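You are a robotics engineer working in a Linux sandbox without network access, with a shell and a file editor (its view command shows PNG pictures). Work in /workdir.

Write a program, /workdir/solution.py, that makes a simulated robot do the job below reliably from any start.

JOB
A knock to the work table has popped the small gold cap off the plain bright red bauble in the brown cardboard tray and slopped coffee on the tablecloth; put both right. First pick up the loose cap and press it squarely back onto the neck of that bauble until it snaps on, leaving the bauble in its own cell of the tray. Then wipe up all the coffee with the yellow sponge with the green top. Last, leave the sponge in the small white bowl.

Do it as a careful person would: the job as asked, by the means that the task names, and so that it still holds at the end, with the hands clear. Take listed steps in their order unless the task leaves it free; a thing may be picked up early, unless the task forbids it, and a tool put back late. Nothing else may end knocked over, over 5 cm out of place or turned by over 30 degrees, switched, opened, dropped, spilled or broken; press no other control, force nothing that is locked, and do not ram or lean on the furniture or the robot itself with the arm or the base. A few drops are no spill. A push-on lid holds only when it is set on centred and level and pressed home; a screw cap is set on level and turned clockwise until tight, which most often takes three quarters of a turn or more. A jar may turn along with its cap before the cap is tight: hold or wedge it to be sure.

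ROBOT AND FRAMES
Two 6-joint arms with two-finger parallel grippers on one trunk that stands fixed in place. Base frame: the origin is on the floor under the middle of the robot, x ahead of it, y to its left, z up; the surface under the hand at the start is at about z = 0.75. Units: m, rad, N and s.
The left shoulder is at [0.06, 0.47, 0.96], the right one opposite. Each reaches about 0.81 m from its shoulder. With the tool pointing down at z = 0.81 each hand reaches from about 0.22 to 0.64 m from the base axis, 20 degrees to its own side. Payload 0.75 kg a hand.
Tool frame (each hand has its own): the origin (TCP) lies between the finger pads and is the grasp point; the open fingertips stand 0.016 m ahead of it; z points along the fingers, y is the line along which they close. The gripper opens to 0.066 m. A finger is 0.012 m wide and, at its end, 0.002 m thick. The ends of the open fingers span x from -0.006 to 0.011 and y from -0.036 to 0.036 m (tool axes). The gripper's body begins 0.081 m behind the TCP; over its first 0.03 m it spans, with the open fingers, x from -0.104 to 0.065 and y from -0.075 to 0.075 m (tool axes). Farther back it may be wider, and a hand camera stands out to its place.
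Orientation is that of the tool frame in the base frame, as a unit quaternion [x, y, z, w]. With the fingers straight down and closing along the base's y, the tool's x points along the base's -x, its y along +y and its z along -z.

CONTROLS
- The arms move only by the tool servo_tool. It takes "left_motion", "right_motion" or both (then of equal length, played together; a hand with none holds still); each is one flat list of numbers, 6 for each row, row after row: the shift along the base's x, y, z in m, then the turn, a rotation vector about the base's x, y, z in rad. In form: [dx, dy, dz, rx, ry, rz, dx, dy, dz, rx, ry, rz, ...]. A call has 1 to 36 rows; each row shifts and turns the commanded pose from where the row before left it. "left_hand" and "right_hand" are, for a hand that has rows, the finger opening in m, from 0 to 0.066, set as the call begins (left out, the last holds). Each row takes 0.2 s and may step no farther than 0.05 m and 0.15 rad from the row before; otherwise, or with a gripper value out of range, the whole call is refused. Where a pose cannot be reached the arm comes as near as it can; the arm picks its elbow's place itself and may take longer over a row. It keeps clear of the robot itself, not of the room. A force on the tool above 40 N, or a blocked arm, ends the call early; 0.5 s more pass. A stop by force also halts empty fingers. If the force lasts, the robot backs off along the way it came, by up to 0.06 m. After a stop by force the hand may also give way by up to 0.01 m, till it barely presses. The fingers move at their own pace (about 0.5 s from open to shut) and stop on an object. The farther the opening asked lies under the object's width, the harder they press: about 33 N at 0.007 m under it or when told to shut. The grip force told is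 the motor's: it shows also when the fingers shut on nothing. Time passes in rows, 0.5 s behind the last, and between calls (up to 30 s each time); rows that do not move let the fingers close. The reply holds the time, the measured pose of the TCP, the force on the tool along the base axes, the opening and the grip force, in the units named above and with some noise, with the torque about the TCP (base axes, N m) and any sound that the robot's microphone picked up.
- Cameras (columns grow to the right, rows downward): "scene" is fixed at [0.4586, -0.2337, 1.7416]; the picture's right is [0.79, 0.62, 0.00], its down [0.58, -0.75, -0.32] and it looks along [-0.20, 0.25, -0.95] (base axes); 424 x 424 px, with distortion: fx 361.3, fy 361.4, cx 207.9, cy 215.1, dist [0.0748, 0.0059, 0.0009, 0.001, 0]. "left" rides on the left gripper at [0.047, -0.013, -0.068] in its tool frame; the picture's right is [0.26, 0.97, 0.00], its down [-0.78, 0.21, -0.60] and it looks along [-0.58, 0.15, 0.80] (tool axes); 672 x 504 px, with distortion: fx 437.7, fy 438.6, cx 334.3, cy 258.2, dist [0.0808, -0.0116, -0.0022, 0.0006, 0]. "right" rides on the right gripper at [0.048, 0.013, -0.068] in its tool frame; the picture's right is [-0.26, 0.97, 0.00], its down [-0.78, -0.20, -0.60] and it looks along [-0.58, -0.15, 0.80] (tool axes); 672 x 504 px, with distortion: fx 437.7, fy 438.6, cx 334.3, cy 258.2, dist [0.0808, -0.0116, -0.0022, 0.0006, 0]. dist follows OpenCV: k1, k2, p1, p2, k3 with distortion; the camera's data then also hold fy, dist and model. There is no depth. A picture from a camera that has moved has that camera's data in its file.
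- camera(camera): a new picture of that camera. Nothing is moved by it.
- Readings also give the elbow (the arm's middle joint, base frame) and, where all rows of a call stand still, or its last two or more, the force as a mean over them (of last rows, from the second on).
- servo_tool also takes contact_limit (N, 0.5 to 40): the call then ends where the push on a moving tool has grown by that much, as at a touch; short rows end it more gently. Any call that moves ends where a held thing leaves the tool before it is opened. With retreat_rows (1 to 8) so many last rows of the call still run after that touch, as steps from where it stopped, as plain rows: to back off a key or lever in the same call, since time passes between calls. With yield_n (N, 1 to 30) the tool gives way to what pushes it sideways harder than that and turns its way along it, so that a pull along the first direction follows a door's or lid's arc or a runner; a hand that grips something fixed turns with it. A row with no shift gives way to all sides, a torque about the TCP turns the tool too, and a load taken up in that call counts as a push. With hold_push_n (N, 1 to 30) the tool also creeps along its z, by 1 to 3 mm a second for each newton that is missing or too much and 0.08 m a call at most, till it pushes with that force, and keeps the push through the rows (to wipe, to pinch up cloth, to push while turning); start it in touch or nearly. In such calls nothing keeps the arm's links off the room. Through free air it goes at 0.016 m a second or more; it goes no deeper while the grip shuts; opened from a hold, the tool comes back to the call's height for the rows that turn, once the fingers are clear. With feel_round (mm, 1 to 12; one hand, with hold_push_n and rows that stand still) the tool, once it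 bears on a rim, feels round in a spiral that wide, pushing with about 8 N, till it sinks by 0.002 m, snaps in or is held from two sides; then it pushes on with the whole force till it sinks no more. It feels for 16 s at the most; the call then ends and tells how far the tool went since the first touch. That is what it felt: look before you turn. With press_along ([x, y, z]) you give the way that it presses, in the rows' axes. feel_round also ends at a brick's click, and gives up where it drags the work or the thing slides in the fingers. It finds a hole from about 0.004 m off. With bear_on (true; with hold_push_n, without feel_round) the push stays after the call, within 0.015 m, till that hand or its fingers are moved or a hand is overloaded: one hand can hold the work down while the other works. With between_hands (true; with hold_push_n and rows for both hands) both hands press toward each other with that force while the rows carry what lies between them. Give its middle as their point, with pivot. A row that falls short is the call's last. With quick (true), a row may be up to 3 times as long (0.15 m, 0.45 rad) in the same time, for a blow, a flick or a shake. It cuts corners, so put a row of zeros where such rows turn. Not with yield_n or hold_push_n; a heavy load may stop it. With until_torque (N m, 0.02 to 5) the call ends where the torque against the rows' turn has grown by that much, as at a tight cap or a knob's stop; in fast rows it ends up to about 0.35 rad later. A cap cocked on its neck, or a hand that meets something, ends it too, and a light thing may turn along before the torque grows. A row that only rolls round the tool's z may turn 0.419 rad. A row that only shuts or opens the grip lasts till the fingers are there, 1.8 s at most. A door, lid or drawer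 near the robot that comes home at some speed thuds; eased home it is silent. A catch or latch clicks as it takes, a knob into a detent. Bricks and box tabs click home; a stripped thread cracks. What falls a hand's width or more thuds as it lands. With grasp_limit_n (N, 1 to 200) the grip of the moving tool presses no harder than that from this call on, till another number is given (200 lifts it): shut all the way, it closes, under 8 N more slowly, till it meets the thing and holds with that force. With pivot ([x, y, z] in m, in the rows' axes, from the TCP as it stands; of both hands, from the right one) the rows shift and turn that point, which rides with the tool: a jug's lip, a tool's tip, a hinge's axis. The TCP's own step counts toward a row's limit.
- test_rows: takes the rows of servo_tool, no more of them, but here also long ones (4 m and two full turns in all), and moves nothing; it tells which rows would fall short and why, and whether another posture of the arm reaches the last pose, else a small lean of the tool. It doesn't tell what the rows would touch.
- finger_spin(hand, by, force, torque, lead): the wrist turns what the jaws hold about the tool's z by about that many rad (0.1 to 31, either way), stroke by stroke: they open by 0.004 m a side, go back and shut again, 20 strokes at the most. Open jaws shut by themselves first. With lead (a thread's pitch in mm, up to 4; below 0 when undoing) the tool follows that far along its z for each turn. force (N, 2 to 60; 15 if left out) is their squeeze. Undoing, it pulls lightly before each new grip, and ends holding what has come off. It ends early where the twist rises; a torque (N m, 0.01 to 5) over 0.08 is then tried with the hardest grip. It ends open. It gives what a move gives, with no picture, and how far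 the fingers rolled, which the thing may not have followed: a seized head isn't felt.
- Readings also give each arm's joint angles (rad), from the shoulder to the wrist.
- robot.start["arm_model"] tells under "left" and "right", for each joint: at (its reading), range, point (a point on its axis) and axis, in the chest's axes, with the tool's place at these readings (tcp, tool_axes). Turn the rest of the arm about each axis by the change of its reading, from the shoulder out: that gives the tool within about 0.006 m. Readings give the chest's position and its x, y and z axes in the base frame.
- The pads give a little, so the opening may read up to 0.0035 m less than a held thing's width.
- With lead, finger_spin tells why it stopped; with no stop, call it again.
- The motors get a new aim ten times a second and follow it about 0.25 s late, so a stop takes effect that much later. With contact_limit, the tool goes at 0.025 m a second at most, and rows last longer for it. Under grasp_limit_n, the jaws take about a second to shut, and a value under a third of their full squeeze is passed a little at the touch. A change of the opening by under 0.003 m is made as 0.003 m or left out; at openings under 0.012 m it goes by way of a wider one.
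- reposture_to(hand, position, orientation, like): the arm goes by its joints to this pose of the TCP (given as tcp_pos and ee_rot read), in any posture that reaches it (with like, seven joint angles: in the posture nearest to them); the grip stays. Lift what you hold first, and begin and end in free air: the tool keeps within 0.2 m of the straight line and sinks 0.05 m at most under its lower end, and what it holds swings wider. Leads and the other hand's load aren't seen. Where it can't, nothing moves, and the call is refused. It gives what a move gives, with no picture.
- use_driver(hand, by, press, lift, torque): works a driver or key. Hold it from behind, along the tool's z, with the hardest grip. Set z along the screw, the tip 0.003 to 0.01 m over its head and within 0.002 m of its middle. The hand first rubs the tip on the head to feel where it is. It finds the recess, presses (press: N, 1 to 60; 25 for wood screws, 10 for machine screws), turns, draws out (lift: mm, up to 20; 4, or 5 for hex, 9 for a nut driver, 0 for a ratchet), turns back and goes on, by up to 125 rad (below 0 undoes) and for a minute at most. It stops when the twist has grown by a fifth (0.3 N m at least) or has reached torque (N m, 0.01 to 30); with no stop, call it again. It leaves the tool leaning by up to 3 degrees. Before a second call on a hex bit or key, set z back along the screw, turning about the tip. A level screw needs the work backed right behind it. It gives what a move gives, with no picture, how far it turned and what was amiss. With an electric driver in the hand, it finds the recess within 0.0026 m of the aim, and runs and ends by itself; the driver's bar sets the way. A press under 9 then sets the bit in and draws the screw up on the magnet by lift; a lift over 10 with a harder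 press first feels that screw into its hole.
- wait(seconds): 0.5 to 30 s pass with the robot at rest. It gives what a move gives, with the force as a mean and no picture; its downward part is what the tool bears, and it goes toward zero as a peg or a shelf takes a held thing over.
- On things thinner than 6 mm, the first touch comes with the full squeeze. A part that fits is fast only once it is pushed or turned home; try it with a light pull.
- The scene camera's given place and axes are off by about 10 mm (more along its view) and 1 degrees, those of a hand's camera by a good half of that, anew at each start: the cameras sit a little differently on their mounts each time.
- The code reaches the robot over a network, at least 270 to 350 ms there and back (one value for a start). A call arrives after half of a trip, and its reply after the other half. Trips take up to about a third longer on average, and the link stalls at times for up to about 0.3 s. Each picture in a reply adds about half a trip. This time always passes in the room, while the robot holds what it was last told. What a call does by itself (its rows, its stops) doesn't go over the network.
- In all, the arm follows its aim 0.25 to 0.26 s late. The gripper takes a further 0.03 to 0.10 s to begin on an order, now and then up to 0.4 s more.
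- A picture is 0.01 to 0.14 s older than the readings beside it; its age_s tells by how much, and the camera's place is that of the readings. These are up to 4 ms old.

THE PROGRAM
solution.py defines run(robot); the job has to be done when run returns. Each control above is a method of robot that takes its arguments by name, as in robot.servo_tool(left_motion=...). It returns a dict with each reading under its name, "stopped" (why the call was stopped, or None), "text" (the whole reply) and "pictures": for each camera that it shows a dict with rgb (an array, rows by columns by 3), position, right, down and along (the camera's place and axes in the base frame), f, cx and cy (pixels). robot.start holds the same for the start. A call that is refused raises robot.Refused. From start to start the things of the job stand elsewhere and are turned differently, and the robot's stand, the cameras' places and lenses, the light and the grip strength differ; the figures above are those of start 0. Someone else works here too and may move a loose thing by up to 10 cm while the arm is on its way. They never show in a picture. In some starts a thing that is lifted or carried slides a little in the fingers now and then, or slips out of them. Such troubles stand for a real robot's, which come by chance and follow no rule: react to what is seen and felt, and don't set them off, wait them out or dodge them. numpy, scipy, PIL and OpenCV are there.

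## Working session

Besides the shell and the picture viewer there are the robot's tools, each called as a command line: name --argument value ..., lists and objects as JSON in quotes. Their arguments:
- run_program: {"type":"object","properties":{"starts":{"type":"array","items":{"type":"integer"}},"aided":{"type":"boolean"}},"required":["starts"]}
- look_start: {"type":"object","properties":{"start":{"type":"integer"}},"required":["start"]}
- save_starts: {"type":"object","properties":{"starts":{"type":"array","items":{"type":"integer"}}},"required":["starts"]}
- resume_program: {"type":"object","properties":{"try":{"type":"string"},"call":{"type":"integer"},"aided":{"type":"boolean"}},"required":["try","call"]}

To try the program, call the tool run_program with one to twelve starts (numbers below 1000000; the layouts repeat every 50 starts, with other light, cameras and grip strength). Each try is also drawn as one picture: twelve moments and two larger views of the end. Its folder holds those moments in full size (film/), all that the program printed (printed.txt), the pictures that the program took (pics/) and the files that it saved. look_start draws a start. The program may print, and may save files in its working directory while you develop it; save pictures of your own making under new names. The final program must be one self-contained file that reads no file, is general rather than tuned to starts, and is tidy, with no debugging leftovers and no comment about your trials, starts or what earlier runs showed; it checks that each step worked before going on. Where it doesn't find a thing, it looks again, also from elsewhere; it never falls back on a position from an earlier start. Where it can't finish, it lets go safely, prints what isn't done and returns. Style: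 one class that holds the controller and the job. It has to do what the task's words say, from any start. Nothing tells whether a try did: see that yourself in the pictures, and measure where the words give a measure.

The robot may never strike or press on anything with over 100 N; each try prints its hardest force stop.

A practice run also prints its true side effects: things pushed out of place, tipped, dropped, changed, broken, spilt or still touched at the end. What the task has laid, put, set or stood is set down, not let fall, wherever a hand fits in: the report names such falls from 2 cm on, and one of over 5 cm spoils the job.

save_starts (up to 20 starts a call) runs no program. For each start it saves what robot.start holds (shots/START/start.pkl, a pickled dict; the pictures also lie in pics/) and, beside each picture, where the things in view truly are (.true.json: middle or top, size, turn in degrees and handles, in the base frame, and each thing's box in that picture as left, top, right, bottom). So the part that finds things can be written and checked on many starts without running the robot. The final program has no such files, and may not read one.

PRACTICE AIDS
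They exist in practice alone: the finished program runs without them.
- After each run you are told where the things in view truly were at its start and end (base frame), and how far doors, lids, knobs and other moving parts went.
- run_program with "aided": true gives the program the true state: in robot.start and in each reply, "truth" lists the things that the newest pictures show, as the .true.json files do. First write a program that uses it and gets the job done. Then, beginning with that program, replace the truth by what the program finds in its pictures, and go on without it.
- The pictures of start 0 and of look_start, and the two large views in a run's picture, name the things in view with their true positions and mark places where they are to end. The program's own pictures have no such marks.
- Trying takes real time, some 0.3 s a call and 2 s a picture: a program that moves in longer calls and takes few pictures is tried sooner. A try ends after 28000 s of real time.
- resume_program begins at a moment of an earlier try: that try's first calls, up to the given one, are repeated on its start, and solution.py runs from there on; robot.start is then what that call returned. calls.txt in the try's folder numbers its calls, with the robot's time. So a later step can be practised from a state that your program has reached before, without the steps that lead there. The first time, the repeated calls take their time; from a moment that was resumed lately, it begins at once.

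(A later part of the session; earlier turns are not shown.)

run_program --starts '[344,345,346,347,348,349,350,351,352,353,354,355]'

```text
start 344: the program ran to its end; ended at 373 s after 175 calls; force stops 0; side effects: none; picture: runs/067_start344/film.png
truly, at the start (base frame, m): plain bauble middle [0.374, 0.328, 0.786], turned -90.0 degrees; sponge middle [0.344, -0.318, 0.766]; weighing bowl middle [0.415, -0.193, 0.774], turned -90.0 degrees; bauble cap middle [0.374, 0.184, 0.823], turned -90.0 degrees; bauble cap middle [0.374, 0.256, 0.823], turned -90.0 degrees; bauble cap middle [0.446, 0.184, 0.823], turned -90.0 degrees; bauble cap middle [0.446, 0.256, 0.823], turned -90.0 degrees; bauble cap middle [0.374, 0.112, 0.823], turned -90.0 degrees; plain bauble middle [0.374, 0.184, 0.786], turned -90.0 degrees; plain bauble middle [0.374, 0.256, 0.786], turned -90.0 degrees; bauble cap middle [0.446, 0.328, 0.823], turned -90.0 degrees; plain bauble middle [0.446, 0.184, 0.786], turned -90.0 degrees; plain bauble middle [0.446, 0.256, 0.786], turned -90.0 degrees; plain bauble middle [0.374, 0.112, 0.786], turned -90.0 degrees; bauble tray middle [0.41, 0.22, 0.764], turned -90.0 degrees; plain bauble middle [0.446, 0.328, 0.786], turned -90.0 degrees
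truly, at the end (base frame, m): plain bauble middle [0.372, 0.33, 0.786], turned -90.0 degrees; sponge middle [0.425, -0.183, 0.8]; weighing bowl middle [0.415, -0.193, 0.774], turned -90.0 degrees; bauble cap middle [0.37, 0.333, 0.823], turned -91.0 degrees; bauble cap middle [0.446, 0.328, 0.823], turned -90.0 degrees; bauble cap middle [0.374, 0.256, 0.823], turned -90.0 degrees; plain bauble middle [0.446, 0.328, 0.786], turned -90.0 degrees; plain bauble middle [0.374, 0.256, 0.786], turned -90.0 degrees; bauble cap middle [0.446, 0.256, 0.823], turned -90.0 degrees; plain bauble middle [0.446, 0.256, 0.786], turned -90.0 degrees; bauble cap middle [0.374, 0.184, 0.823], turned -90.0 degrees; cash box key middle [0.52, -0.673, 0.79], turned to 0.0 degrees (shut 0.0, open 90.0); white print blank middle [0.545, 0.51, 0.751], turned -90.0 degrees; engraver switch middle [0.634, 0.337, 0.95], slid to 0.0 (shut 0.0, open 0.014); gift card middle [0.545, -0.46, 0.75], turned -90.0 degrees; plain bauble middle [0.374, 0.184, 0.786], turned -90.0 degrees
truly, parts that move: kitchen scale tare button slides from 0 (shut) to 2 (open) mm: -0 at the start, -0 to -0 on the way, -0 at the end; engraver switch slides from 0 (shut) to 14 (open) mm: 0 at the start, 0 to 0 on the way, 0 at the end; turntable switch slides from 0 (shut) to 14 (open) mm: 0 at the start, 0 to 0 on the way, 0 at the end; turntable plate turns from 0 (shut) to 360 (open) degrees: 0 at the start, 0 to 0 on the way, 0 at the end; cash box lid turns from 0 (shut) to 105 (open) degrees: -0 at the start, -0 to -0 on the way, -0 at the end; cash box key turns from 0 (shut) to 90 (open) degrees: 0 at the start, 0 to 0 on the way, 0 at the end
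Done: cap on, coffee wiped up, sponge in the bowl.

start 345: the program ran to its end; ended at 283 s after 131 calls; force stops 0; side effects: none; picture: runs/067_start345/film.png
truly, at the start (base frame, m): plain bauble middle [0.424, 0.328, 0.786], turned -90.0 degrees; sponge middle [0.373, -0.165, 0.766]; weighing bowl middle [0.514, -0.217, 0.774], turned -4.0 degrees; bauble cap middle [0.424, 0.184, 0.823], turned -90.0 degrees; bauble cap middle [0.424, 0.112, 0.823], turned -90.0 degrees; bauble cap middle [0.424, 0.256, 0.823], turned -90.0 degrees; kitchen scale tare button middle [0.589, -0.105, 0.769], slid to -0.0 (shut 0.0, open 0.002); plain bauble middle [0.424, 0.184, 0.786], turned -90.0 degrees; bauble cap middle [0.496, 0.184, 0.823], turned -90.0 degrees; plain bauble middle [0.424, 0.112, 0.786], turned -90.0 degrees; plain bauble middle [0.424, 0.256, 0.786], turned -90.0 degrees; bauble cap middle [0.496, 0.256, 0.823], turned -90.0 degrees; bauble cap middle [0.34, 0.07, 0.759], turned -90.0 degrees; transfer sheet middle [0.62, -0.23, 0.751], its own corners [[0.575, -0.185, 0.75], [0.575, -0.275, 0.75], [0.665, -0.275, 0.75], [0.665, -0.185, 0.75]], 100% lying open; plain bauble middle [0.496, 0.184, 0.786], turned -90.0 degrees; rubber stamp middle [0.59, -0.34, 0.789], turned -90.0 degrees
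truly, at the end (base frame, m): plain bauble middle [0.422, 0.329, 0.786], turned -90.0 degrees; sponge middle [0.523, -0.208, 0.8]; weighing bowl middle [0.514, -0.217, 0.774], turned -4.0 degrees; bauble cap middle [0.421, 0.329, 0.823], turned -90.0 degrees; bauble cap middle [0.496, 0.328, 0.823], turned -90.0 degrees; bauble cap middle [0.424, 0.256, 0.823], turned -90.0 degrees; plain bauble middle [0.496, 0.328, 0.786], turned -90.0 degrees; plain bauble middle [0.424, 0.256, 0.786], turned -90.0 degrees; bauble cap middle [0.496, 0.256, 0.823], turned -90.0 degrees; bauble cap middle [0.424, 0.184, 0.823], turned -90.0 degrees; plain bauble middle [0.496, 0.256, 0.786], turned -90.0 degrees; cash box key middle [0.57, -0.673, 0.79], turned to 0.0 degrees (shut 0.0, open 90.0)
truly, parts that move: kitchen scale tare button slides from 0 (shut) to 2 (open) mm: -0 at the start, -0 to -0 on the way, -0 at the end; turntable switch slides from 0 (shut) to 14 (open) mm: 0 at the start, 0 to 0 on the way, 0 at the end; turntable plate turns from 0 (shut) to 360 (open) degrees: 0 at the start, 0 to 0 on the way, 0 at the end; cash box lid turns from 0 (shut) to 105 (open) degrees: -0 at the start, -0 to -0 on the way, -0 at the end; cash box key turns from 0 (shut) to 90 (open) degrees: 0 at the start, 0 to 0 on the way, 0 at the end
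Done: cap on, coffee wiped up, sponge in the bowl.

start 346: the program ran to its end; ended at 540 s after 256 calls; force stops 0; side effects: none; picture: runs/067_start346/film.png
truly, at the start (base frame, m): plain bauble middle [0.424, 0.278, 0.786], turned -90.0 degrees; sponge middle [0.338, -0.362, 0.766]; weighing bowl middle [0.501, -0.271, 0.774], turned -10.0 degrees; bauble cap middle [0.424, 0.134, 0.823], turned -90.0 degrees; bauble cap middle [0.424, 0.062, 0.823], turned -90.0 degrees; bauble cap middle [0.424, 0.206, 0.823], turned -90.0 degrees; plain bauble middle [0.424, 0.134, 0.786], turned -90.0 degrees; plain bauble middle [0.424, 0.062, 0.786], turned -90.0 degrees; bauble cap middle [0.496, 0.134, 0.823], turned -90.0 degrees; plain bauble middle [0.424, 0.206, 0.786], turned -90.0 degrees; bauble cap middle [0.496, 0.206, 0.823], turned -90.0 degrees; bauble cap middle [0.34, 0.02, 0.759], turned -90.0 degrees; plain bauble middle [0.496, 0.134, 0.786], turned -90.0 degrees; bauble tray middle [0.46, 0.17, 0.764], turned -90.0 degrees; plain bauble middle [0.496, 0.206, 0.786], turned -90.0 degrees; bauble cap middle [0.496, 0.278, 0.823], turned -90.0 degrees
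truly, at the end (base frame, m): plain bauble middle [0.43, 0.281, 0.786], turned -75.0 degrees; sponge middle [0.514, -0.267, 0.8]; weighing bowl middle [0.501, -0.271, 0.774], turned -10.0 degrees; bauble cap middle [0.428, 0.283, 0.823], turned -82.0 degrees; bauble cap middle [0.496, 0.278, 0.823], turned -90.0 degrees; bauble cap middle [0.424, 0.206, 0.823], turned -90.0 degrees; plain bauble middle [0.496, 0.278, 0.786], turned -90.0 degrees; plain bauble middle [0.424, 0.206, 0.786], turned -90.0 degrees; bauble cap middle [0.496, 0.206, 0.823], turned -90.0 degrees; rubber stamp middle [0.59, -0.39, 0.789], turned -90.0 degrees
truly, parts that move: kitchen scale tare button slides from 0 (shut) to 2 (open) mm: -0 at the start, -0 to -0 on the way, -0 at the end; turntable switch slides from 0 (shut) to 14 (open) mm: 0 at the start, 0 to 0 on the way, 0 at the end; turntable plate turns from 0 (shut) to 360 (open) degrees: 0 at the start, 0 to 0 on the way, 0 at the end; cash box lid turns from 0 (shut) to 105 (open) degrees: -0 at the start, -0 to -0 on the way, -0 at the end
Done: cap on, coffee wiped up, sponge in the bowl.

start 347: the program ran to its end; ended at 251 s after 113 calls; force stops 0; side effects: none; picture: runs/067_start347/film.png
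truly, at the start (base frame, m): plain bauble middle [0.374, 0.328, 0.786], turned -90.0 degrees; sponge middle [0.384, -0.337, 0.766]; weighing bowl middle [0.393, -0.198, 0.774], turned 140.0 degrees; bauble cap middle [0.374, 0.256, 0.823], turned -90.0 degrees; bauble cap middle [0.374, 0.184, 0.823], turned -90.0 degrees; bauble cap middle [0.446, 0.256, 0.823], turned -90.0 degrees; bauble cap middle [0.446, 0.184, 0.823], turned -90.0 degrees; bauble cap middle [0.374, 0.112, 0.823], turned -90.0 degrees; bauble cap middle [0.446, 0.328, 0.823], turned -90.0 degrees; plain bauble middle [0.374, 0.256, 0.786], turned -90.0 degrees; plain bauble middle [0.374, 0.184, 0.786], turned -90.0 degrees; plain bauble middle [0.446, 0.256, 0.786], turned -90.0 degrees; plain bauble middle [0.446, 0.184, 0.786], turned -90.0 degrees; plain bauble middle [0.374, 0.112, 0.786], turned -90.0 degrees; plain bauble middle [0.446, 0.328, 0.786], turned -90.0 degrees; bauble tray middle [0.41, 0.22, 0.764], turned -90.0 degrees
truly, at the end (base frame, m): plain bauble middle [0.375, 0.329, 0.786], turned -103.0 degrees; sponge middle [0.403, -0.189, 0.8]; weighing bowl middle [0.393, -0.198, 0.774], turned 140.0 degrees; bauble cap middle [0.369, 0.328, 0.823], turned -98.0 degrees; bauble cap middle [0.446, 0.328, 0.823], turned -90.0 degrees; bauble cap middle [0.374, 0.256, 0.823], turned -90.0 degrees; plain bauble middle [0.446, 0.328, 0.786], turned -90.0 degrees; plain bauble middle [0.374, 0.256, 0.786], turned -90.0 degrees; bauble cap middle [0.446, 0.256, 0.823], turned -90.0 degrees; plain bauble middle [0.446, 0.256, 0.786], turned -90.0 degrees; bauble cap middle [0.374, 0.184, 0.823], turned -90.0 degrees; cash box key middle [0.52, -0.673, 0.79], turned to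 0.0 degrees (shut 0.0, open 90.0); white print blank middle [0.545, 0.51, 0.751], turned -90.0 degrees; gift card middle [0.545, -0.46, 0.75], turned -90.0 degrees; engraver switch middle [0.634, 0.337, 0.95], slid to 0.0 (shut 0.0, open 0.014); rubber stamp middle [0.54, -0.34, 0.789], turned -90.0 degrees
truly, parts that move: kitchen scale tare button slides from 0 (shut) to 2 (open) mm: -0 at the start, -0 to -0 on the way, -0 at the end; engraver switch slides from 0 (shut) to 14 (open) mm: 0 at the start, 0 to 0 on the way, 0 at the end; turntable switch slides from 0 (shut) to 14 (open) mm: 0 at the start, 0 to 0 on the way, 0 at the end; turntable plate turns from 0 (shut) to 360 (open) degrees: 0 at the start, 0 to 0 on the way, 0 at the end; cash box lid turns from 0 (shut) to 105 (open) degrees: -0 at the start, -0 to -0 on the way, -0 at the end; cash box key turns from 0 (shut) to 90 (open) degrees: 0 at the start, 0 to 0 on the way, 0 at the end
Done: cap on, coffee wiped up, sponge in the bowl.

start 348: the program ran to its end; ended at 334 s after 151 calls; force stops 0; side effects: none; picture: runs/067_start348/film.png
truly, at the start (base frame, m): plain bauble middle [0.374, 0.278, 0.786], turned -90.0 degrees; sponge middle [0.316, -0.219, 0.766]; weighing bowl middle [0.388, -0.353, 0.774], turned 163.0 degrees; bauble cap middle [0.374, 0.134, 0.823], turned -90.0 degrees; bauble cap middle [0.374, 0.062, 0.823], turned -90.0 degrees; bauble cap middle [0.374, 0.206, 0.823], turned -90.0 degrees; plain bauble middle [0.374, 0.134, 0.786], turned -90.0 degrees; bauble cap middle [0.446, 0.134, 0.823], turned -90.0 degrees; plain bauble middle [0.374, 0.062, 0.786], turned -90.0 degrees; plain bauble middle [0.374, 0.206, 0.786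], turned -90.0 degrees; bauble cap middle [0.446, 0.206, 0.823], turned -90.0 degrees; bauble cap middle [0.29, 0.02, 0.759], turned -90.0 degrees; kitchen scale tare button middle [0.539, -0.155, 0.769], slid to -0.0 (shut 0.0, open 0.002); plain bauble middle [0.446, 0.134, 0.786], turned -90.0 degrees; bauble cap middle [0.446, 0.278, 0.823], turned -90.0 degrees; bauble tray middle [0.41, 0.17, 0.764], turned -90.0 degrees
truly, at the end (base frame, m): plain bauble middle [0.373, 0.278, 0.786], turned -90.0 degrees; sponge middle [0.33, -0.386, 0.8]; weighing bowl middle [0.317, -0.389, 0.774], turned 163.0 degrees; bauble cap middle [0.372, 0.278, 0.823], turned -91.0 degrees; bauble cap middle [0.446, 0.278, 0.823], turned -90.0 degrees; bauble cap middle [0.374, 0.206, 0.823], turned -90.0 degrees; plain bauble middle [0.446, 0.278, 0.786], turned -90.0 degrees; rubber stamp middle [0.54, -0.39, 0.789], turned -90.0 degrees; plain bauble middle [0.374, 0.206, 0.786], turned -90.0 degrees; gift card middle [0.545, -0.51, 0.75], turned -90.0 degrees; white print blank middle [0.545, 0.46, 0.751], turned -90.0 degrees; bauble cap middle [0.446, 0.206, 0.823], turned -90.0 degrees; plain bauble middle [0.446, 0.206, 0.786], turned -90.0 degrees; bauble cap middle [0.374, 0.134, 0.823], turned -90.0 degrees
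truly, parts that move: kitchen scale tare button slides from 0 (shut) to 2 (open) mm: -0 at the start, -0 to -0 on the way, -0 at the end; turntable switch slides from 0 (shut) to 14 (open) mm: 0 at the start, 0 to 0 on the way, 0 at the end; turntable plate turns from 0 (shut) to 360 (open) degrees: 0 at the start, 0 to 0 on the way, 0 at the end; cash box lid turns from 0 (shut) to 105 (open) degrees: -0 at the start, -0 to -0 on the way, -0 at the end
Done: cap on, coffee wiped up, sponge in the bowl.

start 349: the program ran to its end; ended at 494 s after 240 calls; force stops 1, the hardest at 40 N; side effects: none; picture: runs/067_start349/film.png
truly, at the start (base frame, m): plain bauble middle [0.374, 0.328, 0.786], turned -90.0 degrees; sponge middle [0.281, -0.154, 0.766]; weighing bowl middle [0.366, -0.292, 0.774], turned -147.0 degrees; bauble cap middle [0.374, 0.184, 0.823], turned -90.0 degrees; bauble cap middle [0.374, 0.256, 0.823], turned -90.0 degrees; bauble cap middle [0.446, 0.184, 0.823], turned -90.0 degrees; bauble cap middle [0.446, 0.256, 0.823], turned -90.0 degrees; bauble cap middle [0.374, 0.112, 0.823], turned -90.0 degrees; plain bauble middle [0.374, 0.184, 0.786], turned -90.0 degrees; plain bauble middle [0.374, 0.256, 0.786], turned -90.0 degrees; bauble cap middle [0.446, 0.328, 0.823], turned -90.0 degrees; plain bauble middle [0.446, 0.184, 0.786], turned -90.0 degrees; plain bauble middle [0.446, 0.256, 0.786], turned -90.0 degrees; plain bauble middle [0.374, 0.112, 0.786], turned -90.0 degrees; bauble tray middle [0.41, 0.22, 0.764], turned -90.0 degrees; plain bauble middle [0.446, 0.328, 0.786], turned -90.0 degrees
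truly, at the end (base frame, m): plain bauble middle [0.368, 0.332, 0.786], turned -86.0 degrees; sponge middle [0.379, -0.285, 0.8]; weighing bowl middle [0.366, -0.292, 0.774], turned -147.0 degrees; bauble cap middle [0.368, 0.334, 0.823], turned -78.0 degrees; bauble cap middle [0.446, 0.328, 0.823], turned -90.0 degrees; bauble cap middle [0.374, 0.256, 0.823], turned -90.0 degrees; plain bauble middle [0.445, 0.328, 0.786], turned -90.0 degrees; plain bauble middle [0.373, 0.256, 0.786], turned -90.0 degrees; bauble cap middle [0.446, 0.256, 0.823], turned -90.0 degrees; cash box key middle [0.52, -0.673, 0.79], turned to 0.0 degrees (shut 0.0, open 90.0); plain bauble middle [0.445, 0.256, 0.786], turned -90.0 degrees; bauble cap middle [0.374, 0.184, 0.823], turned -90.0 degrees; gift card middle [0.545, -0.46, 0.75], turned -90.0 degrees; rubber stamp middle [0.54, -0.34, 0.789], turned -90.0 degrees; plain bauble middle [0.373, 0.184, 0.786], turned -90.0 degrees; bauble tray middle [0.409, 0.22, 0.764], turned -90.0 degrees
truly, parts that move: kitchen scale tare button slides from 0 (shut) to 2 (open) mm: -0 at the start, -0 to -0 on the way, -0 at the end; cash box key turns from 0 (shut) to 90 (open) degrees: 0 at the start, 0 to 0 on the way, 0 at the end; heat press switch slides from 0 (shut) to 14 (open) mm: 0 at the start, 0 to 0 on the way, 0 at the end; engraver switch slides from 0 (shut) to 14 (open) mm: 0 at the start, 0 to 0 on the way, 0 at the end; turntable switch slides from 0 (shut) to 14 (open) mm: 0 at the start, 0 to 0 on the way, 0 at the end; turntable plate turns from 0 (shut) to 360 (open) degrees: 0 at the start, 0 to 0 on the way, 0 at the end; cash box lid turns from 0 (shut) to 105 (open) degrees: -0 at the start, -0 to -0 on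 the way, -0 at the end
Done: cap on, coffee wiped up, sponge in the bowl.

start 350: the program ran to its end; ended at 477 s after 221 calls; force stops 0; side effects: none; picture: runs/067_start350/film.png
truly, at the start (base frame, m): plain bauble middle [0.424, 0.328, 0.786], turned -90.0 degrees; sponge middle [0.34, -0.234, 0.766]; weighing bowl middle [0.496, -0.226, 0.774], turned 166.0 degrees; bauble cap middle [0.424, 0.112, 0.823], turned -90.0 degrees; bauble cap middle [0.34, 0.07, 0.759], turned -90.0 degrees; plain bauble middle [0.424, 0.112, 0.786], turned -90.0 degrees; bauble cap middle [0.424, 0.184, 0.823], turned -90.0 degrees; bauble cap middle [0.424, 0.256, 0.823], turned -90.0 degrees; kitchen scale tare button middle [0.589, -0.105, 0.769], slid to -0.0 (shut 0.0, open 0.002); plain bauble middle [0.424, 0.184, 0.786], turned -90.0 degrees; bauble cap middle [0.496, 0.184, 0.823], turned -90.0 degrees; plain bauble middle [0.424, 0.256, 0.786], turned -90.0 degrees; bauble cap middle [0.496, 0.256, 0.823], turned -90.0 degrees; plain bauble middle [0.496, 0.184, 0.786], turned -90.0 degrees; bauble cap middle [0.496, 0.328, 0.823], turned -90.0 degrees; plain bauble middle [0.496, 0.256, 0.786], turned -90.0 degrees
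truly, at the end (base frame, m): plain bauble middle [0.42, 0.33, 0.786], turned -92.0 degrees; sponge middle [0.491, -0.297, 0.803]; weighing bowl middle [0.478, -0.304, 0.774], turned 163.0 degrees; bauble cap middle [0.426, 0.33, 0.823], turned -93.0 degrees; bauble cap middle [0.496, 0.328, 0.823], turned -90.0 degrees; bauble cap middle [0.424, 0.256, 0.823], turned -90.0 degrees; plain bauble middle [0.496, 0.328, 0.786], turned -90.0 degrees; plain bauble middle [0.424, 0.256, 0.786], turned -90.0 degrees; bauble cap middle [0.496, 0.256, 0.823], turned -90.0 degrees; bauble cap middle [0.424, 0.184, 0.823], turned -90.0 degrees; plain bauble middle [0.496, 0.256, 0.786], turned -90.0 degrees; cash box key middle [0.57, -0.673, 0.79], turned to 0.0 degrees (shut 0.0, open 90.0); plain bauble middle [0.424, 0.184, 0.786], turned -90.0 degrees
truly, parts that move: kitchen scale tare button slides from 0 (shut) to 2 (open) mm: -0 at the start, -0 to -0 on the way, -0 at the end; turntable switch slides from 0 (shut) to 14 (open) mm: 0 at the start, 0 to 0 on the way, 0 at the end; cash box key turns from 0 (shut) to 90 (open) degrees: 0 at the start, 0 to 0 on the way, 0 at the end; turntable plate turns from 0 (shut) to 360 (open) degrees: 0 at the start, 0 to 0 on the way, 0 at the end; cash box lid turns from 0 (shut) to 105 (open) degrees: -0 at the start, -0 to -0 on the way, -0 at the end
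Not done: the sponge is not in the bowl (the sponge clings to the fingers)

start 351: the program ran to its end; ended at 328 s after 147 calls; force stops 0; side effects: none; picture: runs/067_start351/film.png
truly, at the start (base frame, m): plain bauble middle [0.324, 0.278, 0.786], turned -90.0 degrees; sponge middle [0.263, -0.196, 0.766]; weighing bowl middle [0.414, -0.275, 0.774], turned -98.0 degrees; kitchen scale tare button middle [0.489, -0.155, 0.769], slid to -0.0 (shut 0.0, open 0.002); bauble cap middle [0.324, 0.134, 0.823], turned -90.0 degrees; bauble cap middle [0.324, 0.062, 0.823], turned -90.0 degrees; bauble cap middle [0.324, 0.206, 0.823], turned -90.0 degrees; kitchen scale middle [0.575, -0.1, 0.759], turned -90.0 degrees; transfer sheet middle [0.52, -0.28, 0.751], its own corners [[0.475, -0.235, 0.75], [0.475, -0.325, 0.75], [0.565, -0.325, 0.75], [0.565, -0.235, 0.75]], 100% lying open; bauble cap middle [0.396, 0.134, 0.823], turned -90.0 degrees; plain bauble middle [0.324, 0.062, 0.786], turned -90.0 degrees; bauble cap middle [0.396, 0.206, 0.823], turned -90.0 degrees; plain bauble middle [0.324, 0.134, 0.786], turned -90.0 degrees; plain bauble middle [0.324, 0.206, 0.786], turned -90.0 degrees; bauble cap middle [0.24, 0.02, 0.759], turned -90.0 degrees; plain bauble middle [0.396, 0.134, 0.786], turned -90.0 degrees
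truly, at the end (base frame, m): plain bauble middle [0.323, 0.279, 0.786], turned -90.0 degrees; sponge middle [0.424, -0.266, 0.801]; weighing bowl middle [0.414, -0.275, 0.774], turned -98.0 degrees; bauble cap middle [0.322, 0.28, 0.823], turned -90.0 degrees; bauble cap middle [0.396, 0.278, 0.823], turned -90.0 degrees; plain bauble middle [0.396, 0.278, 0.786], turned -90.0 degrees; bauble cap middle [0.324, 0.206, 0.823], turned -90.0 degrees; rubber stamp middle [0.49, -0.39, 0.789], turned -90.0 degrees; white print blank middle [0.495, 0.46, 0.751], turned -90.0 degrees; gift card middle [0.495, -0.51, 0.75], turned -90.0 degrees; bauble cap middle [0.396, 0.206, 0.823], turned -90.0 degrees; engraver switch middle [0.584, 0.287, 0.95], slid to 0.0 (shut 0.0, open 0.014); plain bauble middle [0.324, 0.206, 0.786], turned -90.0 degrees; start key middle [0.63, 0.34, 0.987], slid to -0.0 (shut 0.0, open 0.002); plain bauble middle [0.396, 0.206, 0.786], turned -90.0 degrees; cash box lid middle [0.549, -0.725, 0.826], turned to -0.0 degrees (shut 0.0, open 105.0)
truly, parts that move: kitchen scale tare button slides from 0 (shut) to 2 (open) mm: -0 at the start, -0 to -0 on the way, -0 at the end; turntable switch slides from 0 (shut) to 14 (open) mm: 0 at the start, 0 to 0 on the way, 0 at the end; engraver switch slides from 0 (shut) to 14 (open) mm: 0 at the start, 0 to 0 on the way, 0 at the end; start key slides from 0 (shut) to 2 (open) mm: -0 at the start, -0 to -0 on the way, -0 at the end; cash box lid turns from 0 (shut) to 105 (open) degrees: -0 at the start, -0 to -0 on the way, -0 at the end; turntable plate turns from 0 (shut) to 360 (open) degrees: 0 at the start, 0 to 0 on the way, 0 at the end
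Done: cap on, coffee wiped up, sponge in the bowl.

start 352: the program ran to its end; ended at 427 s after 194 calls; force stops 0; side effects: none; picture: runs/067_start352/film.png
truly, at the start (base frame, m): plain bauble middle [0.424, 0.228, 0.786], turned -90.0 degrees; sponge middle [0.343, -0.307, 0.766]; weighing bowl middle [0.51, -0.3, 0.774], turned -90.0 degrees; bauble cap middle [0.424, 0.084, 0.823], turned -90.0 degrees; bauble cap middle [0.424, 0.012, 0.823], turned -90.0 degrees; bauble cap middle [0.424, 0.156, 0.823], turned -90.0 degrees; plain bauble middle [0.424, 0.084, 0.786], turned -90.0 degrees; plain bauble middle [0.424, 0.012, 0.786], turned -90.0 degrees; bauble cap middle [0.496, 0.084, 0.823], turned -90.0 degrees; plain bauble middle [0.424, 0.156, 0.786], turned -90.0 degrees; bauble cap middle [0.496, 0.156, 0.823], turned -90.0 degrees; bauble cap middle [0.34, -0.03, 0.759], turned -90.0 degrees; plain bauble middle [0.496, 0.084, 0.786], turned -90.0 degrees; bauble tray middle [0.46, 0.12, 0.764], turned -90.0 degrees; plain bauble middle [0.496, 0.156, 0.786], turned -90.0 degrees; bauble cap middle [0.496, 0.228, 0.823], turned -90.0 degrees
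truly, at the end (base frame, m): plain bauble middle [0.425, 0.228, 0.786], turned -89.0 degrees; sponge middle [0.516, -0.309, 0.801]; weighing bowl middle [0.505, -0.315, 0.774], turned -78.0 degrees; bauble cap middle [0.427, 0.228, 0.823], turned -89.0 degrees; bauble cap middle [0.496, 0.228, 0.823], turned -90.0 degrees; rubber stamp middle [0.59, -0.44, 0.789], turned -90.0 degrees
truly, parts that move: kitchen scale tare button slides from 0 (shut) to 2 (open) mm: -0 at the start, -0 to -0 on the way, -0 at the end; turntable switch slides from 0 (shut) to 14 (open) mm: 0 at the start, 0 to 0 on the way, 0 at the end; turntable plate turns from 0 (shut) to 360 (open) degrees: 0 at the start, 0 to 0 on the way, 0 at the end; cash box lid turns from 0 (shut) to 105 (open) degrees: -0 at the start, -0 to -0 on the way, -0 at the end
Done: cap on, coffee wiped up, sponge in the bowl.

start 353: the program ran to its end; ended at 332 s after 162 calls; force stops 0; side effects: none; picture: runs/067_start353/film.png
truly, at the start (base frame, m): plain bauble middle [0.374, 0.278, 0.786], turned -90.0 degrees; sponge middle [0.33, -0.394, 0.766]; weighing bowl middle [0.463, -0.268, 0.774], turned -166.0 degrees; bauble cap middle [0.374, 0.134, 0.823], turned -90.0 degrees; bauble cap middle [0.374, 0.206, 0.823], turned -90.0 degrees; bauble cap middle [0.374, 0.062, 0.823], turned -90.0 degrees; bauble cap middle [0.446, 0.134, 0.823], turned -90.0 degrees; plain bauble middle [0.374, 0.134, 0.786], turned -90.0 degrees; bauble cap middle [0.446, 0.206, 0.823], turned -90.0 degrees; plain bauble middle [0.374, 0.206, 0.786], turned -90.0 degrees; plain bauble middle [0.374, 0.062, 0.786], turned -90.0 degrees; plain bauble middle [0.446, 0.134, 0.786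], turned -90.0 degrees; plain bauble middle [0.446, 0.206, 0.786], turned -90.0 degrees; bauble cap middle [0.446, 0.278, 0.823], turned -90.0 degrees; bauble tray middle [0.41, 0.17, 0.764], turned -90.0 degrees; bauble cap middle [0.29, 0.02, 0.759], turned -90.0 degrees
truly, at the end (base frame, m): plain bauble middle [0.374, 0.28, 0.786], turned -90.0 degrees; sponge middle [0.476, -0.263, 0.8]; weighing bowl middle [0.463, -0.268, 0.774], turned -166.0 degrees; bauble cap middle [0.374, 0.282, 0.823], turned -72.0 degrees; bauble cap middle [0.446, 0.278, 0.823], turned -90.0 degrees; bauble cap middle [0.374, 0.206, 0.823], turned -90.0 degrees; plain bauble middle [0.446, 0.278, 0.786], turned -90.0 degrees; heat press switch middle [0.534, 0.577, 0.771], slid to 0.0 (shut 0.0, open 0.014); rubber stamp middle [0.54, -0.39, 0.789], turned -90.0 degrees; plain bauble middle [0.374, 0.206, 0.786], turned -90.0 degrees; white print blank middle [0.545, 0.46, 0.751], turned -90.0 degrees; gift card middle [0.545, -0.51, 0.75], turned -90.0 degrees; bauble cap middle [0.446, 0.206, 0.823], turned -90.0 degrees; cash box key middle [0.52, -0.723, 0.79], turned to 0.0 degrees (shut 0.0, open 90.0); plain bauble middle [0.446, 0.206, 0.786], turned -90.0 degrees; engraver switch middle [0.634, 0.287, 0.95], slid to 0.0 (shut 0.0, open 0.014)
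truly, parts that move: heat press switch slides from 0 (shut) to 14 (open) mm: 0 at the start, 0 to 0 on the way, 0 at the end; kitchen scale tare button slides from 0 (shut) to 2 (open) mm: -0 at the start, -0 to -0 on the way, -0 at the end; engraver switch slides from 0 (shut) to 14 (open) mm: 0 at the start, 0 to 0 on the way, 0 at the end; turntable switch slides from 0 (shut) to 14 (open) mm: 0 at the start, 0 to 0 on the way, 0 at the end; turntable plate turns from 0 (shut) to 360 (open) degrees: 0 at the start, 0 to 0 on the way, 0 at the end; cash box lid turns from 0 (shut) to 105 (open) degrees: -0 at the start, -0 to -0 on the way, -0 at the end; cash box key turns from 0 (shut) to 90 (open) degrees: 0 at the start, 0 to 0 on the way, 0 at the end
Done: cap on, coffee wiped up, sponge in the bowl.

start 354: the program ran to its end; ended at 434 s after 206 calls; force stops 0; side effects: none; picture: runs/067_start354/film.png
truly, at the start (base frame, m): plain bauble middle [0.374, 0.278, 0.786], turned -90.0 degrees; sponge middle [0.301, -0.216, 0.766]; weighing bowl middle [0.412, -0.337, 0.774], turned -7.0 degrees; bauble cap middle [0.374, 0.134, 0.823], turned -90.0 degrees; bauble cap middle [0.374, 0.062, 0.823], turned -90.0 degrees; bauble cap middle [0.374, 0.206, 0.823], turned -90.0 degrees; bauble cap middle [0.446, 0.134, 0.823], turned -90.0 degrees; plain bauble middle [0.374, 0.134, 0.786], turned -90.0 degrees; plain bauble middle [0.374, 0.062, 0.786], turned -90.0 degrees; bauble cap middle [0.446, 0.206, 0.823], turned -90.0 degrees; plain bauble middle [0.374, 0.206, 0.786], turned -90.0 degrees; plain bauble middle [0.446, 0.134, 0.786], turned -90.0 degrees; plain bauble middle [0.446, 0.206, 0.786], turned -90.0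 degrees; bauble tray middle [0.41, 0.17, 0.764], turned -90.0 degrees; bauble cap middle [0.29, 0.02, 0.759], turned -90.0 degrees; plain bauble middle [0.446, 0.278, 0.786], turned -90.0 degrees
truly, at the end (base frame, m): plain bauble middle [0.38, 0.28, 0.786], turned -78.0 degrees; sponge middle [0.436, -0.265, 0.8]; weighing bowl middle [0.424, -0.269, 0.774], turned -5.0 degrees; bauble cap middle [0.376, 0.28, 0.823], turned -83.0 degrees; bauble cap middle [0.446, 0.278, 0.823], turned -90.0 degrees; bauble cap middle [0.374, 0.206, 0.823], turned -90.0 degrees; plain bauble middle [0.446, 0.278, 0.786], turned -90.0 degrees; heat press switch middle [0.534, 0.577, 0.771], slid to 0.0 (shut 0.0, open 0.014); rubber stamp middle [0.54, -0.39, 0.789], turned -90.0 degrees; plain bauble middle [0.374, 0.206, 0.786], turned -90.0 degrees; white print blank middle [0.545, 0.46, 0.751], turned -90.0 degrees; bauble cap middle [0.446, 0.206, 0.823], turned -90.0 degrees; gift card middle [0.545, -0.51, 0.75], turned -90.0 degrees; cash box key middle [0.52, -0.723, 0.79], turned to 0.0 degrees (shut 0.0, open 90.0); plain bauble middle [0.446, 0.206, 0.786], turned -90.0 degrees; engraver switch middle [0.634, 0.287, 0.95], slid to 0.0 (shut 0.0, open 0.014)
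truly, parts that move: kitchen scale tare button slides from 0 (shut) to 2 (open) mm: -0 at the start, -0 to -0 on the way, -0 at the end; turntable switch slides from 0 (shut) to 14 (open) mm: 0 at the start, 0 to 0 on the way, 0 at the end; heat press switch slides from 0 (shut) to 14 (open) mm: 0 at the start, 0 to 0 on the way, 0 at the end; engraver switch slides from 0 (shut) to 14 (open) mm: 0 at the start, 0 to 0 on the way, 0 at the end; turntable plate turns from 0 (shut) to 360 (open) degrees: 0 at the start, 0 to 0 on the way, 0 at the end; cash box lid turns from 0 (shut) to 105 (open) degrees: -0 at the start, -0 to -0 on the way, -0 at the end; cash box key turns from 0 (shut) to 90 (open) degrees: 0 at the start, 0 to 0 on the way, 0 at the end
Done: cap on, coffee wiped up, sponge in the bowl.

start 355: the program ran to its end; ended at 497 s after 241 calls; force stops 0; side effects: plain bauble/cap tipped; plain bauble was pushed out of place; picture: runs/067_start355/film.png
truly, at the start (base frame, m): plain bauble middle [0.374, 0.278, 0.786], turned -90.0 degrees; sponge middle [0.294, -0.358, 0.766]; weighing bowl middle [0.45, -0.312, 0.774], turned 179.0 degrees; bauble cap middle [0.374, 0.062, 0.823], turned -90.0 degrees; bauble cap middle [0.374, 0.134, 0.823], turned -90.0 degrees; bauble cap middle [0.446, 0.134, 0.823], turned -90.0 degrees; bauble cap middle [0.374, 0.206, 0.823], turned -90.0 degrees; plain bauble middle [0.374, 0.062, 0.786], turned -90.0 degrees; plain bauble middle [0.374, 0.134, 0.786], turned -90.0 degrees; bauble cap middle [0.446, 0.206, 0.823], turned -90.0 degrees; plain bauble middle [0.446, 0.134, 0.786], turned -90.0 degrees; plain bauble middle [0.374, 0.206, 0.786], turned -90.0 degrees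; bauble tray middle [0.41, 0.17, 0.764], turned -90.0 degrees; plain bauble middle [0.446, 0.206, 0.786], turned -90.0 degrees; bauble cap middle [0.446, 0.278, 0.823], turned -90.0 degrees; turntable switch middle [0.529, 0.107, 0.767], slid to 0.0 (shut 0.0, open 0.014)
truly, at the end (base frame, m): plain bauble middle [0.374, 0.275, 0.786], turned -122.0 degrees; sponge middle [0.463, -0.309, 0.8]; weighing bowl middle [0.45, -0.312, 0.774], turned 180.0 degrees; bauble cap middle [0.446, 0.278, 0.823], turned -90.0 degrees; bauble cap middle [0.374, 0.206, 0.823], turned -90.0 degrees; plain bauble middle [0.446, 0.278, 0.786], turned -90.0 degrees; rubber stamp middle [0.54, -0.39, 0.789], turned -90.0 degrees; gift card middle [0.545, -0.51, 0.75], turned -90.0 degrees; plain bauble middle [0.374, 0.206, 0.786], turned -90.0 degrees; bauble cap middle [0.421, 0.251, 0.759], turned 5.0 degrees; bauble cap middle [0.446, 0.206, 0.823], turned -90.0 degrees; white print blank middle [0.545, 0.46, 0.751], turned -90.0 degrees; cash box key middle [0.52, -0.723, 0.79], turned to 0.0 degrees (shut 0.0, open 90.0); engraver switch middle [0.634, 0.287, 0.95], slid to 0.0 (shut 0.0, open 0.014); plain bauble middle [0.446, 0.206, 0.786], turned -90.0 degrees
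truly, parts that move: turntable switch slides from 0 (shut) to 14 (open) mm: 0 at the start, 0 to 0 on the way, 0 at the end; kitchen scale tare button slides from 0 (shut) to 2 (open) mm: -0 at the start, -0 to -0 on the way, -0 at the end; cash box key turns from 0 (shut) to 90 (open) degrees: 0 at the start, 0 to 0 on the way, 0 at the end; engraver switch slides from 0 (shut) to 14 (open) mm: 0 at the start, 0 to 0 on the way, 0 at the end; heat press switch slides from 0 (shut) to 14 (open) mm: 0 at the start, 0 to 0 on the way, 0 at the end; turntable plate turns from 0 (shut) to 360 (open) degrees: 0 at the start, 0 to 0 on the way, 0 at the end; cash box lid turns from 0 (shut) to 105 (open) degrees: -0 at the start, -0 to -0 on the way, -0 at the end
Not done: the cap is not on the bauble (the cap was not found)
```

```bash
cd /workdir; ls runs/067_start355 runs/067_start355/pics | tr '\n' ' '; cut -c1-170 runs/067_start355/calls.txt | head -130
```

```text
runs/067_start355: calls.txt film film.png pics printed.txt solution.py  runs/067_start355/pics: 000_left.json 000_left.png 000_right.json 000_right.png 000_scene.json 000_scene.png 004_scene.json 004_scene.png 006_scene.json 006_scene.png 009_left.json 009_left.png 011_left.json 011_left.png 019_left.json 019_left.png 027_left.json 027_left.png 029_left.json 029_left.png 032_left.json 032_left.png 034_left.json 034_left.png 050_left.json 050_left.png 053_left.json 053_left.png 064_left.json 064_left.png 067_left.json 067_left.png 077_left.json 077_left.png 079_left.json 079_left.png 089_left.json 089_left.png 092_left.json 092_left.png 107_left.json 107_left.png 109_left.json 109_left.png 111_left.json 111_left.png 113_left.json 113_left.png 117_scene.json 117_scene.png 119_left.json 119_left.png 122_scene.json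 122_scene.png 124_left.json 124_left.png 127_left.json 127_left.png 129_left.json 129_left.png 131_left.json 131_left.png 134_left.json 134_left.png 136_left.json 136_left.png 138_left.json 138_left.png 140_left.json 140_left.png 144_scene.json 144_scene.png 146_right.json 146_right.png 148_scene.json 148_scene.png 150_scene.json 150_scene.png 152_right.json 152_right.png 159_right.json 159_right.png 163_right.json 163_right.png 166_scene.json 166_scene.png 167_scene.json 167_scene.png 169_scene.json 169_scene.png 171_right.json 171_right.png 175_right.json 175_right.png 178_right.json 178_right.png 182_right.json 182_right.png 185_right.json 185_right.png 186_right.json 186_right.png 192_right.json 192_right.png 197_right.json 197_right.png 201_right.json 201_right.png 202_right.json 202_right.png 204_right.json 204_right.png 213_right.json 213_right.png 216_right.json 216_right.png 217_right.json 217_right.png 219_right.json 219_right.png 222_right.json 222_right.png 225_right.json 225_right.png 226_right.json 226_right.png 230_right.json 230_right.png 236_right.json 236_right.png 238_right.json 238_right.png 243_right.json 243_right.png 252_right.json 252_right.png 255_scene.json 255_scene.png 256_right.json 256_right.png 257_scene.json 257_scene.png 262_right.json 262_right.png 263_right.json 263_right.png 267_right.json 267_right.png 276_right.json 276_right.png 278_right.json 278_right.png 280_scene.json 280_scene.png 1 5.1 s servo_tool
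2 9.6 s servo_tool
3 9.9 s camera
4 11.9 s servo_tool
5 12.2 s camera
6 18.9 s servo_tool
7 19.2 s camera
8 22.6 s servo_tool
9 22.9 s camera
10 25.5 s servo_tool
11 27.6 s servo_tool
12 29.2 s servo_tool
13 31.7 s servo_tool
14 33.7 s servo_tool
15 34.0 s camera
16 36.4 s servo_tool
17 38.5 s servo_tool
18 40.5 s servo_tool
19 42.9 s servo_tool
20 47.8 s servo_tool
21 48.1 s camera
22 51.1 s servo_tool
23 51.4 s camera
24 54.0 s servo_tool
25 54.3 s camera
26 56.9 s servo_tool
27 57.1 s camera
28 59.5 s servo_tool
29 61.5 s servo_tool
30 63.5 s servo_tool
31 65.5 s servo_tool
32 67.6 s servo_tool
33 69.6 s servo_tool
34 71.6 s servo_tool
35 73.6 s servo_tool
36 75.3 s servo_tool
37 77.8 s servo_tool
38 80.0 s servo_tool
39 80.3 s camera
40 82.9 s servo_tool
41 83.2 s camera
42 85.5 s servo_tool
43 87.5 s servo_tool
44 89.6 s servo_tool
45 91.6 s servo_tool
46 93.6 s servo_tool
47 95.2 s servo_tool
48 97.7 s servo_tool
49 99.9 s servo_tool
50 100.2 s camera
51 102.8 s servo_tool
52 103.1 s camera
53 105.4 s servo_tool
54 107.4 s servo_tool
55 109.5 s servo_tool
56 111.5 s servo_tool
57 113.1 s servo_tool
58 115.5 s servo_tool
59 117.8 s servo_tool
60 118.1 s camera
61 120.7 s servo_tool
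62 121.0 s camera
63 123.3 s servo_tool
64 125.3 s servo_tool
65 127.3 s servo_tool
66 129.5 s servo_tool
67 131.1 s servo_tool
68 133.5 s servo_tool
69 135.7 s servo_tool
70 136.1 s camera
71 138.6 s servo_tool
72 138.9 s camera
73 141.2 s servo_tool
74 143.3 s servo_tool
75 145.3 s servo_tool
76 147.3 s servo_tool
77 149.4 s servo_tool
78 151.4 s servo_tool
79 153.0 s servo_tool
80 155.4 s servo_tool
81 157.1 s servo_tool
82 159.3 s servo_tool
83 164.7 s servo_tool
84 165.0 s camera
85 167.4 s servo_tool
86 167.7 s camera
87 170.1 s servo_tool
88 170.4 s camera
89 172.7 s servo_tool
90 173.1 s camera
91 175.0 s servo_tool
92 181.0 s servo_tool
93 181.3 s camera
94 188.5 s servo_tool
95 188.8 s camera
96 196.0 s servo_tool
97 196.3 s camera
98 203.3 s servo_tool
99 203.6 s camera
100 209.8 s servo_tool
101 210.2 s camera
102 213.6 s servo_tool
103 213.9 s camera
104 217.2 s servo_tool
105 217.5 s camera
106 221.0 s servo_tool
107 221.3 s camera
108 224.7 s servo_tool
109 225.0 s camera
110 228.6 s servo_tool
111 228.9 s camera
112 232.1 s servo_tool
113 232.4 s camera
114 234.3 s servo_tool
115 240.4 s servo_tool
116 240.7 s camera
117 246.7 s servo_tool
118 247.0 s camera
119 252.7 s servo_tool
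120 253.0 s camera
121 255.5 s servo_tool
122 255.8 s camera
123 261.0 s servo_tool
124 261.3 s camera
125 265.0 s servo_tool
126 267.0 s servo_tool
127 269.2 s servo_tool
128 271.3 s servo_tool
129 273.3 s servo_tool
130 273.6 s camera
```

```bash
cd /workdir && cat mont.py; cat devbase.py devall.py; cat devres.py devres2.py; cat seq.py
```

```text
import sys,cv2,numpy as np,os
def mont(files,out,n=3,size=None):
    ims=[]
    for f in files:
        im=cv2.imread(f) if isinstance(f,str) else f
        if size is None: size=(im.shape[1],im.shape[0])
        k=min(size[0]/im.shape[1],size[1]/im.shape[0]); im=cv2.resize(im,None,fx=k,fy=k,interpolation=cv2.INTER_AREA if k<1 else cv2.INTER_CUBIC)
        c=np.zeros((size[1],size[0],3),np.uint8); c[:im.shape[0],:im.shape[1]]=im[:size[1],:size[0]]
        if isinstance(f,str): cv2.putText(c,os.path.basename(f)[:-4],(5,18),0,0.6,(0,255,255),2)
        ims.append(c)
    while len(ims)%n: ims.append(np.zeros_like(ims[0]))
    cv2.imwrite(out,np.vstack([np.hstack(ims[i:i+n]) for i in range(0,len(ims),n)]))
if __name__=='__main__':
    w,h=map(int,sys.argv[3].split('x'))
    mont(sys.argv[4:],sys.argv[1],int(sys.argv[2]),(w,h))

import pickle
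np.set_printoptions(linewidth=200,suppress=True,precision=1)
class Dev(Job):
    def __init__(s,robot):
        s.views=[]; s.file=open('log.txt','w')
        for h in ('left','right'):
            if h not in robot.start.setdefault('pictures',{}): robot.start['pictures'][h]=robot.camera(camera=h)['pictures'][h]
        super().__init__(robot)
    def say(s,*a): print('t%.0f'%s.now['time_s'],*a,file=s.file,flush=True)
    def sound(s):
        return ' '.join(l for l in s.now['text'].split('\n') if not l.startswith(('left_','right_','chest','time_s','stops so far')) and 'joints allow' not in l)
    def send(s,hand,aims,**k):
        r=super().send(hand,aims,**k)
        s.say('   .',hand[0],s.pose(hand)[0]*1e3,'F',np.array(s.now[hand+'_force']),'w %.1f g %.0f'%(s.opening(hand)*1e3,s.now[hand+'_grip_force']),'q',np.round(np.array(s.now[hand+'_joint angles'])[JOINTS]*57.3).astype(int),s.sound(),s.now['stopped'] or '')
        if s.sound(): s.say('!!',s.sound()[:150])
        return r
    def look(s,c):
        r=s.robot.camera(camera=c); s.last_truth=r.get('truth'); v=s.placed(r['pictures'][c],c); v.truth=s.last_truth; s.views.append((c,s.now['time_s'],v))
        T=s.last_truth or []
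        near=[(t['name'][:8],t['centre'],t.get('tilt')) for t in T if t['name']=='sponge' or 'baub' in t['name'] and np.linalg.norm(np.array(t['centre'])-s.ball)<.055]
        s.say('  look',len(s.views)-1,c,near[:3] if c!='scene' else ''); return v
    def dump(s):
        for c,t,v in s.views: v.__dict__.pop('hidden',None)
        pickle.dump(s.views,open('views.pkl','wb'))
def brief(x):
    if isinstance(x,np.ndarray): return str(x*1e3) if x.size<4 else '.'
    if isinstance(x,(float,np.floating)): return '%.4g'%x
    if isinstance(x,(list,tuple)): return '('+' '.join(map(brief,x[:4]))+')'
    if isinstance(x,SimpleNamespace): return 'view' if hasattr(x,'rgb') else '{'+' '.join(k+'='+brief(v) for k,v in vars(x).items() if k in('centre','score','share','axis','way','doubt','length','width','up'))+'}'
    return getattr(x,'__name__',str(x))
def traced(name,before=False):
    f=getattr(Job,name)
    def g(s,*a,**k):
        if before: s.say('>',name,brief(a))
        r=f(s,*a,**k)
        if not before or r is not None: s.say(name,brief(r))
        return r
    g.__name__=name; setattr(Dev,name,g)
for n in 'spot_cap spot_bauble spot_sponge spot_coffee spot_bowl find_vertical find_neck find_held sits_as_before cap_on_neck cap_on_cloth dents straddle spot_stains find_rim scene_shift has_sponge find_sponge rim_beneath'.split():
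    if hasattr(Job,n): traced(n)
for n in 'take_cap right_bare_neck set_upright set_down set_cap_on press_from_above press locate take_sponge wipe put_sponge carry_to_bowl tuck_in nudge bowl_is_filled leave_sponge'.split():
    if hasattr(Job,n): traced(n,True)
def _touch(s,held,mouth,axes,deep):
    r=Job.touch_neck(s,held,mouth,axes,deep); off=s.point('left',held)[0]-mouth
    s.say('TOUCH',r>deep,'off',off*1e3,'aim',(mouth-s.ball)*1e3,'held',held*1e3,'F',np.array(s.now['left_force'])); return r
Dev.touch_neck=_touch
def _put(s,hand,*a):
    send=s.send
    def spy(h,aims,**k):
        r=send(h,aims,**k); T=[]
        for c in (h,'scene'):
            s.look(c); T+=s.last_truth or []
        D={t['name'][-6:]:(np.array(t['centre'])*1e3).round().astype(int).tolist() for t in T if 'bowl' in t['name'] or t['name']=='sponge'}
        s.say('PUT tip',s.pose(h)[0]*1e3,D); return r
    s.say('> put_sponge',s.bowl.centre*1e3)
    if 'truth' in s.robot.start: s.send=spy
    Job.put_sponge(s,hand,*a); s.__dict__.pop('send',None)
Dev.put_sponge=_put
import traceback
def run(robot):
    J=Dev(robot)
    try: drive(J,robot)
    except Exception as e: J.say('CRASH',traceback.format_exc()); print('CRASH',repr(e))
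    finally: J.dump()
def run(robot):
    J=Dev(robot)
    try:
        t=[x for x in robot.start['truth'] if x['name']=='plain bauble'][0]; J.ball=np.array(t['centre'])-[0,0,.002]
        J.grip('left',.04); J.come_over_ball(None); J.come_over_ball(None)
        for i in range(5):
            axis=J.cap_on_neck()
            if axis is None or J.snapped: break
            if axis[2]<np.cos(.2): J.set_upright(axis)
            else: J.press_from_above(axis)
    finally: J.dump()
def run(robot):
    J=Dev(robot); h='right'
    try:
        J.arms[h].laden=True
        far=J.pose(h)[0][0]>.34
        J.arms[h].fix=J.turn(np.array([69.6,-11.3,0] if far else [-50,11.8,0])*1e-3)
        bowl=np.array([.4969,-.2244,.799] if far else [.436,-.298,.799])
        J.lose_aim(h)
        out=J.unit(J.outreach(h,bowl)); ax=J.facing(out)
        J.travel(h,bowl+.05*UP,ax)
        J.settle(h,bowl+.012*UP,ax,.001,2); J.look(h)
        for d in (.02,.038):
            J.move(h,bowl-d*UP,ax,.005,learn=False); J.look(h)
        J.let_go(h,.052); J.look(h)
        J.move(h,bowl-.02*UP,ax,.005,right_hand=.066); J.look(h)
        J.move(h,bowl+.04*UP,ax,.006); J.look(h)
        J.look_down_at(h,bowl); robot.wait(seconds=10); J.look(h)
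    finally: J.dump()
import glob,re,sys
for d in sorted(glob.glob('runs/'+sys.argv[1]+'*')):
    o=[]
    for l in open(d+'/log.txt'):
        m=re.search(r'TOUCH (\w+) off \[([^\]]*)\]',l)
        if m: o.append(('*' if m.group(1)=='True' else '')+'%.1f'%float(m.group(2).split()[2]))
        elif m:=re.search(r' dents \[([^\]]*)\]',l):
            v=[float(x) for x in m.group(1).split()]; o.append('d' if max(v)<.7 else 'D%.1f'%max(v))
        elif m:=re.search(r'> (set_down|set_upright|press_from_above|wipe|nudge|put_sponge|take_cap|carry_to_bowl|right_cap)',l): o.append(m.group(1))
        elif 'heard' in l and '!!' in l: o.append('('+l.split('heard:')[1].split()[0]+')')
    print(d[5:].replace('_start',':'),' '.join(o))
```

```bash
cd /workdir && P=runs/067_start355/pics; python mont.py tmp/a.png 4 420x315 $P/011_left.png $P/019_left.png $P/029_left.png $P/032_left.png $P/034_left.png $P/050_left.png $P/053_left.png $P/064_left.png $P/067_left.png $P/077_left.png $P/079_left.png $P/089_left.png $P/092_left.png $P/107_left.png $P/109_left.png $P/111_left.png
```

```text
(no output)
```

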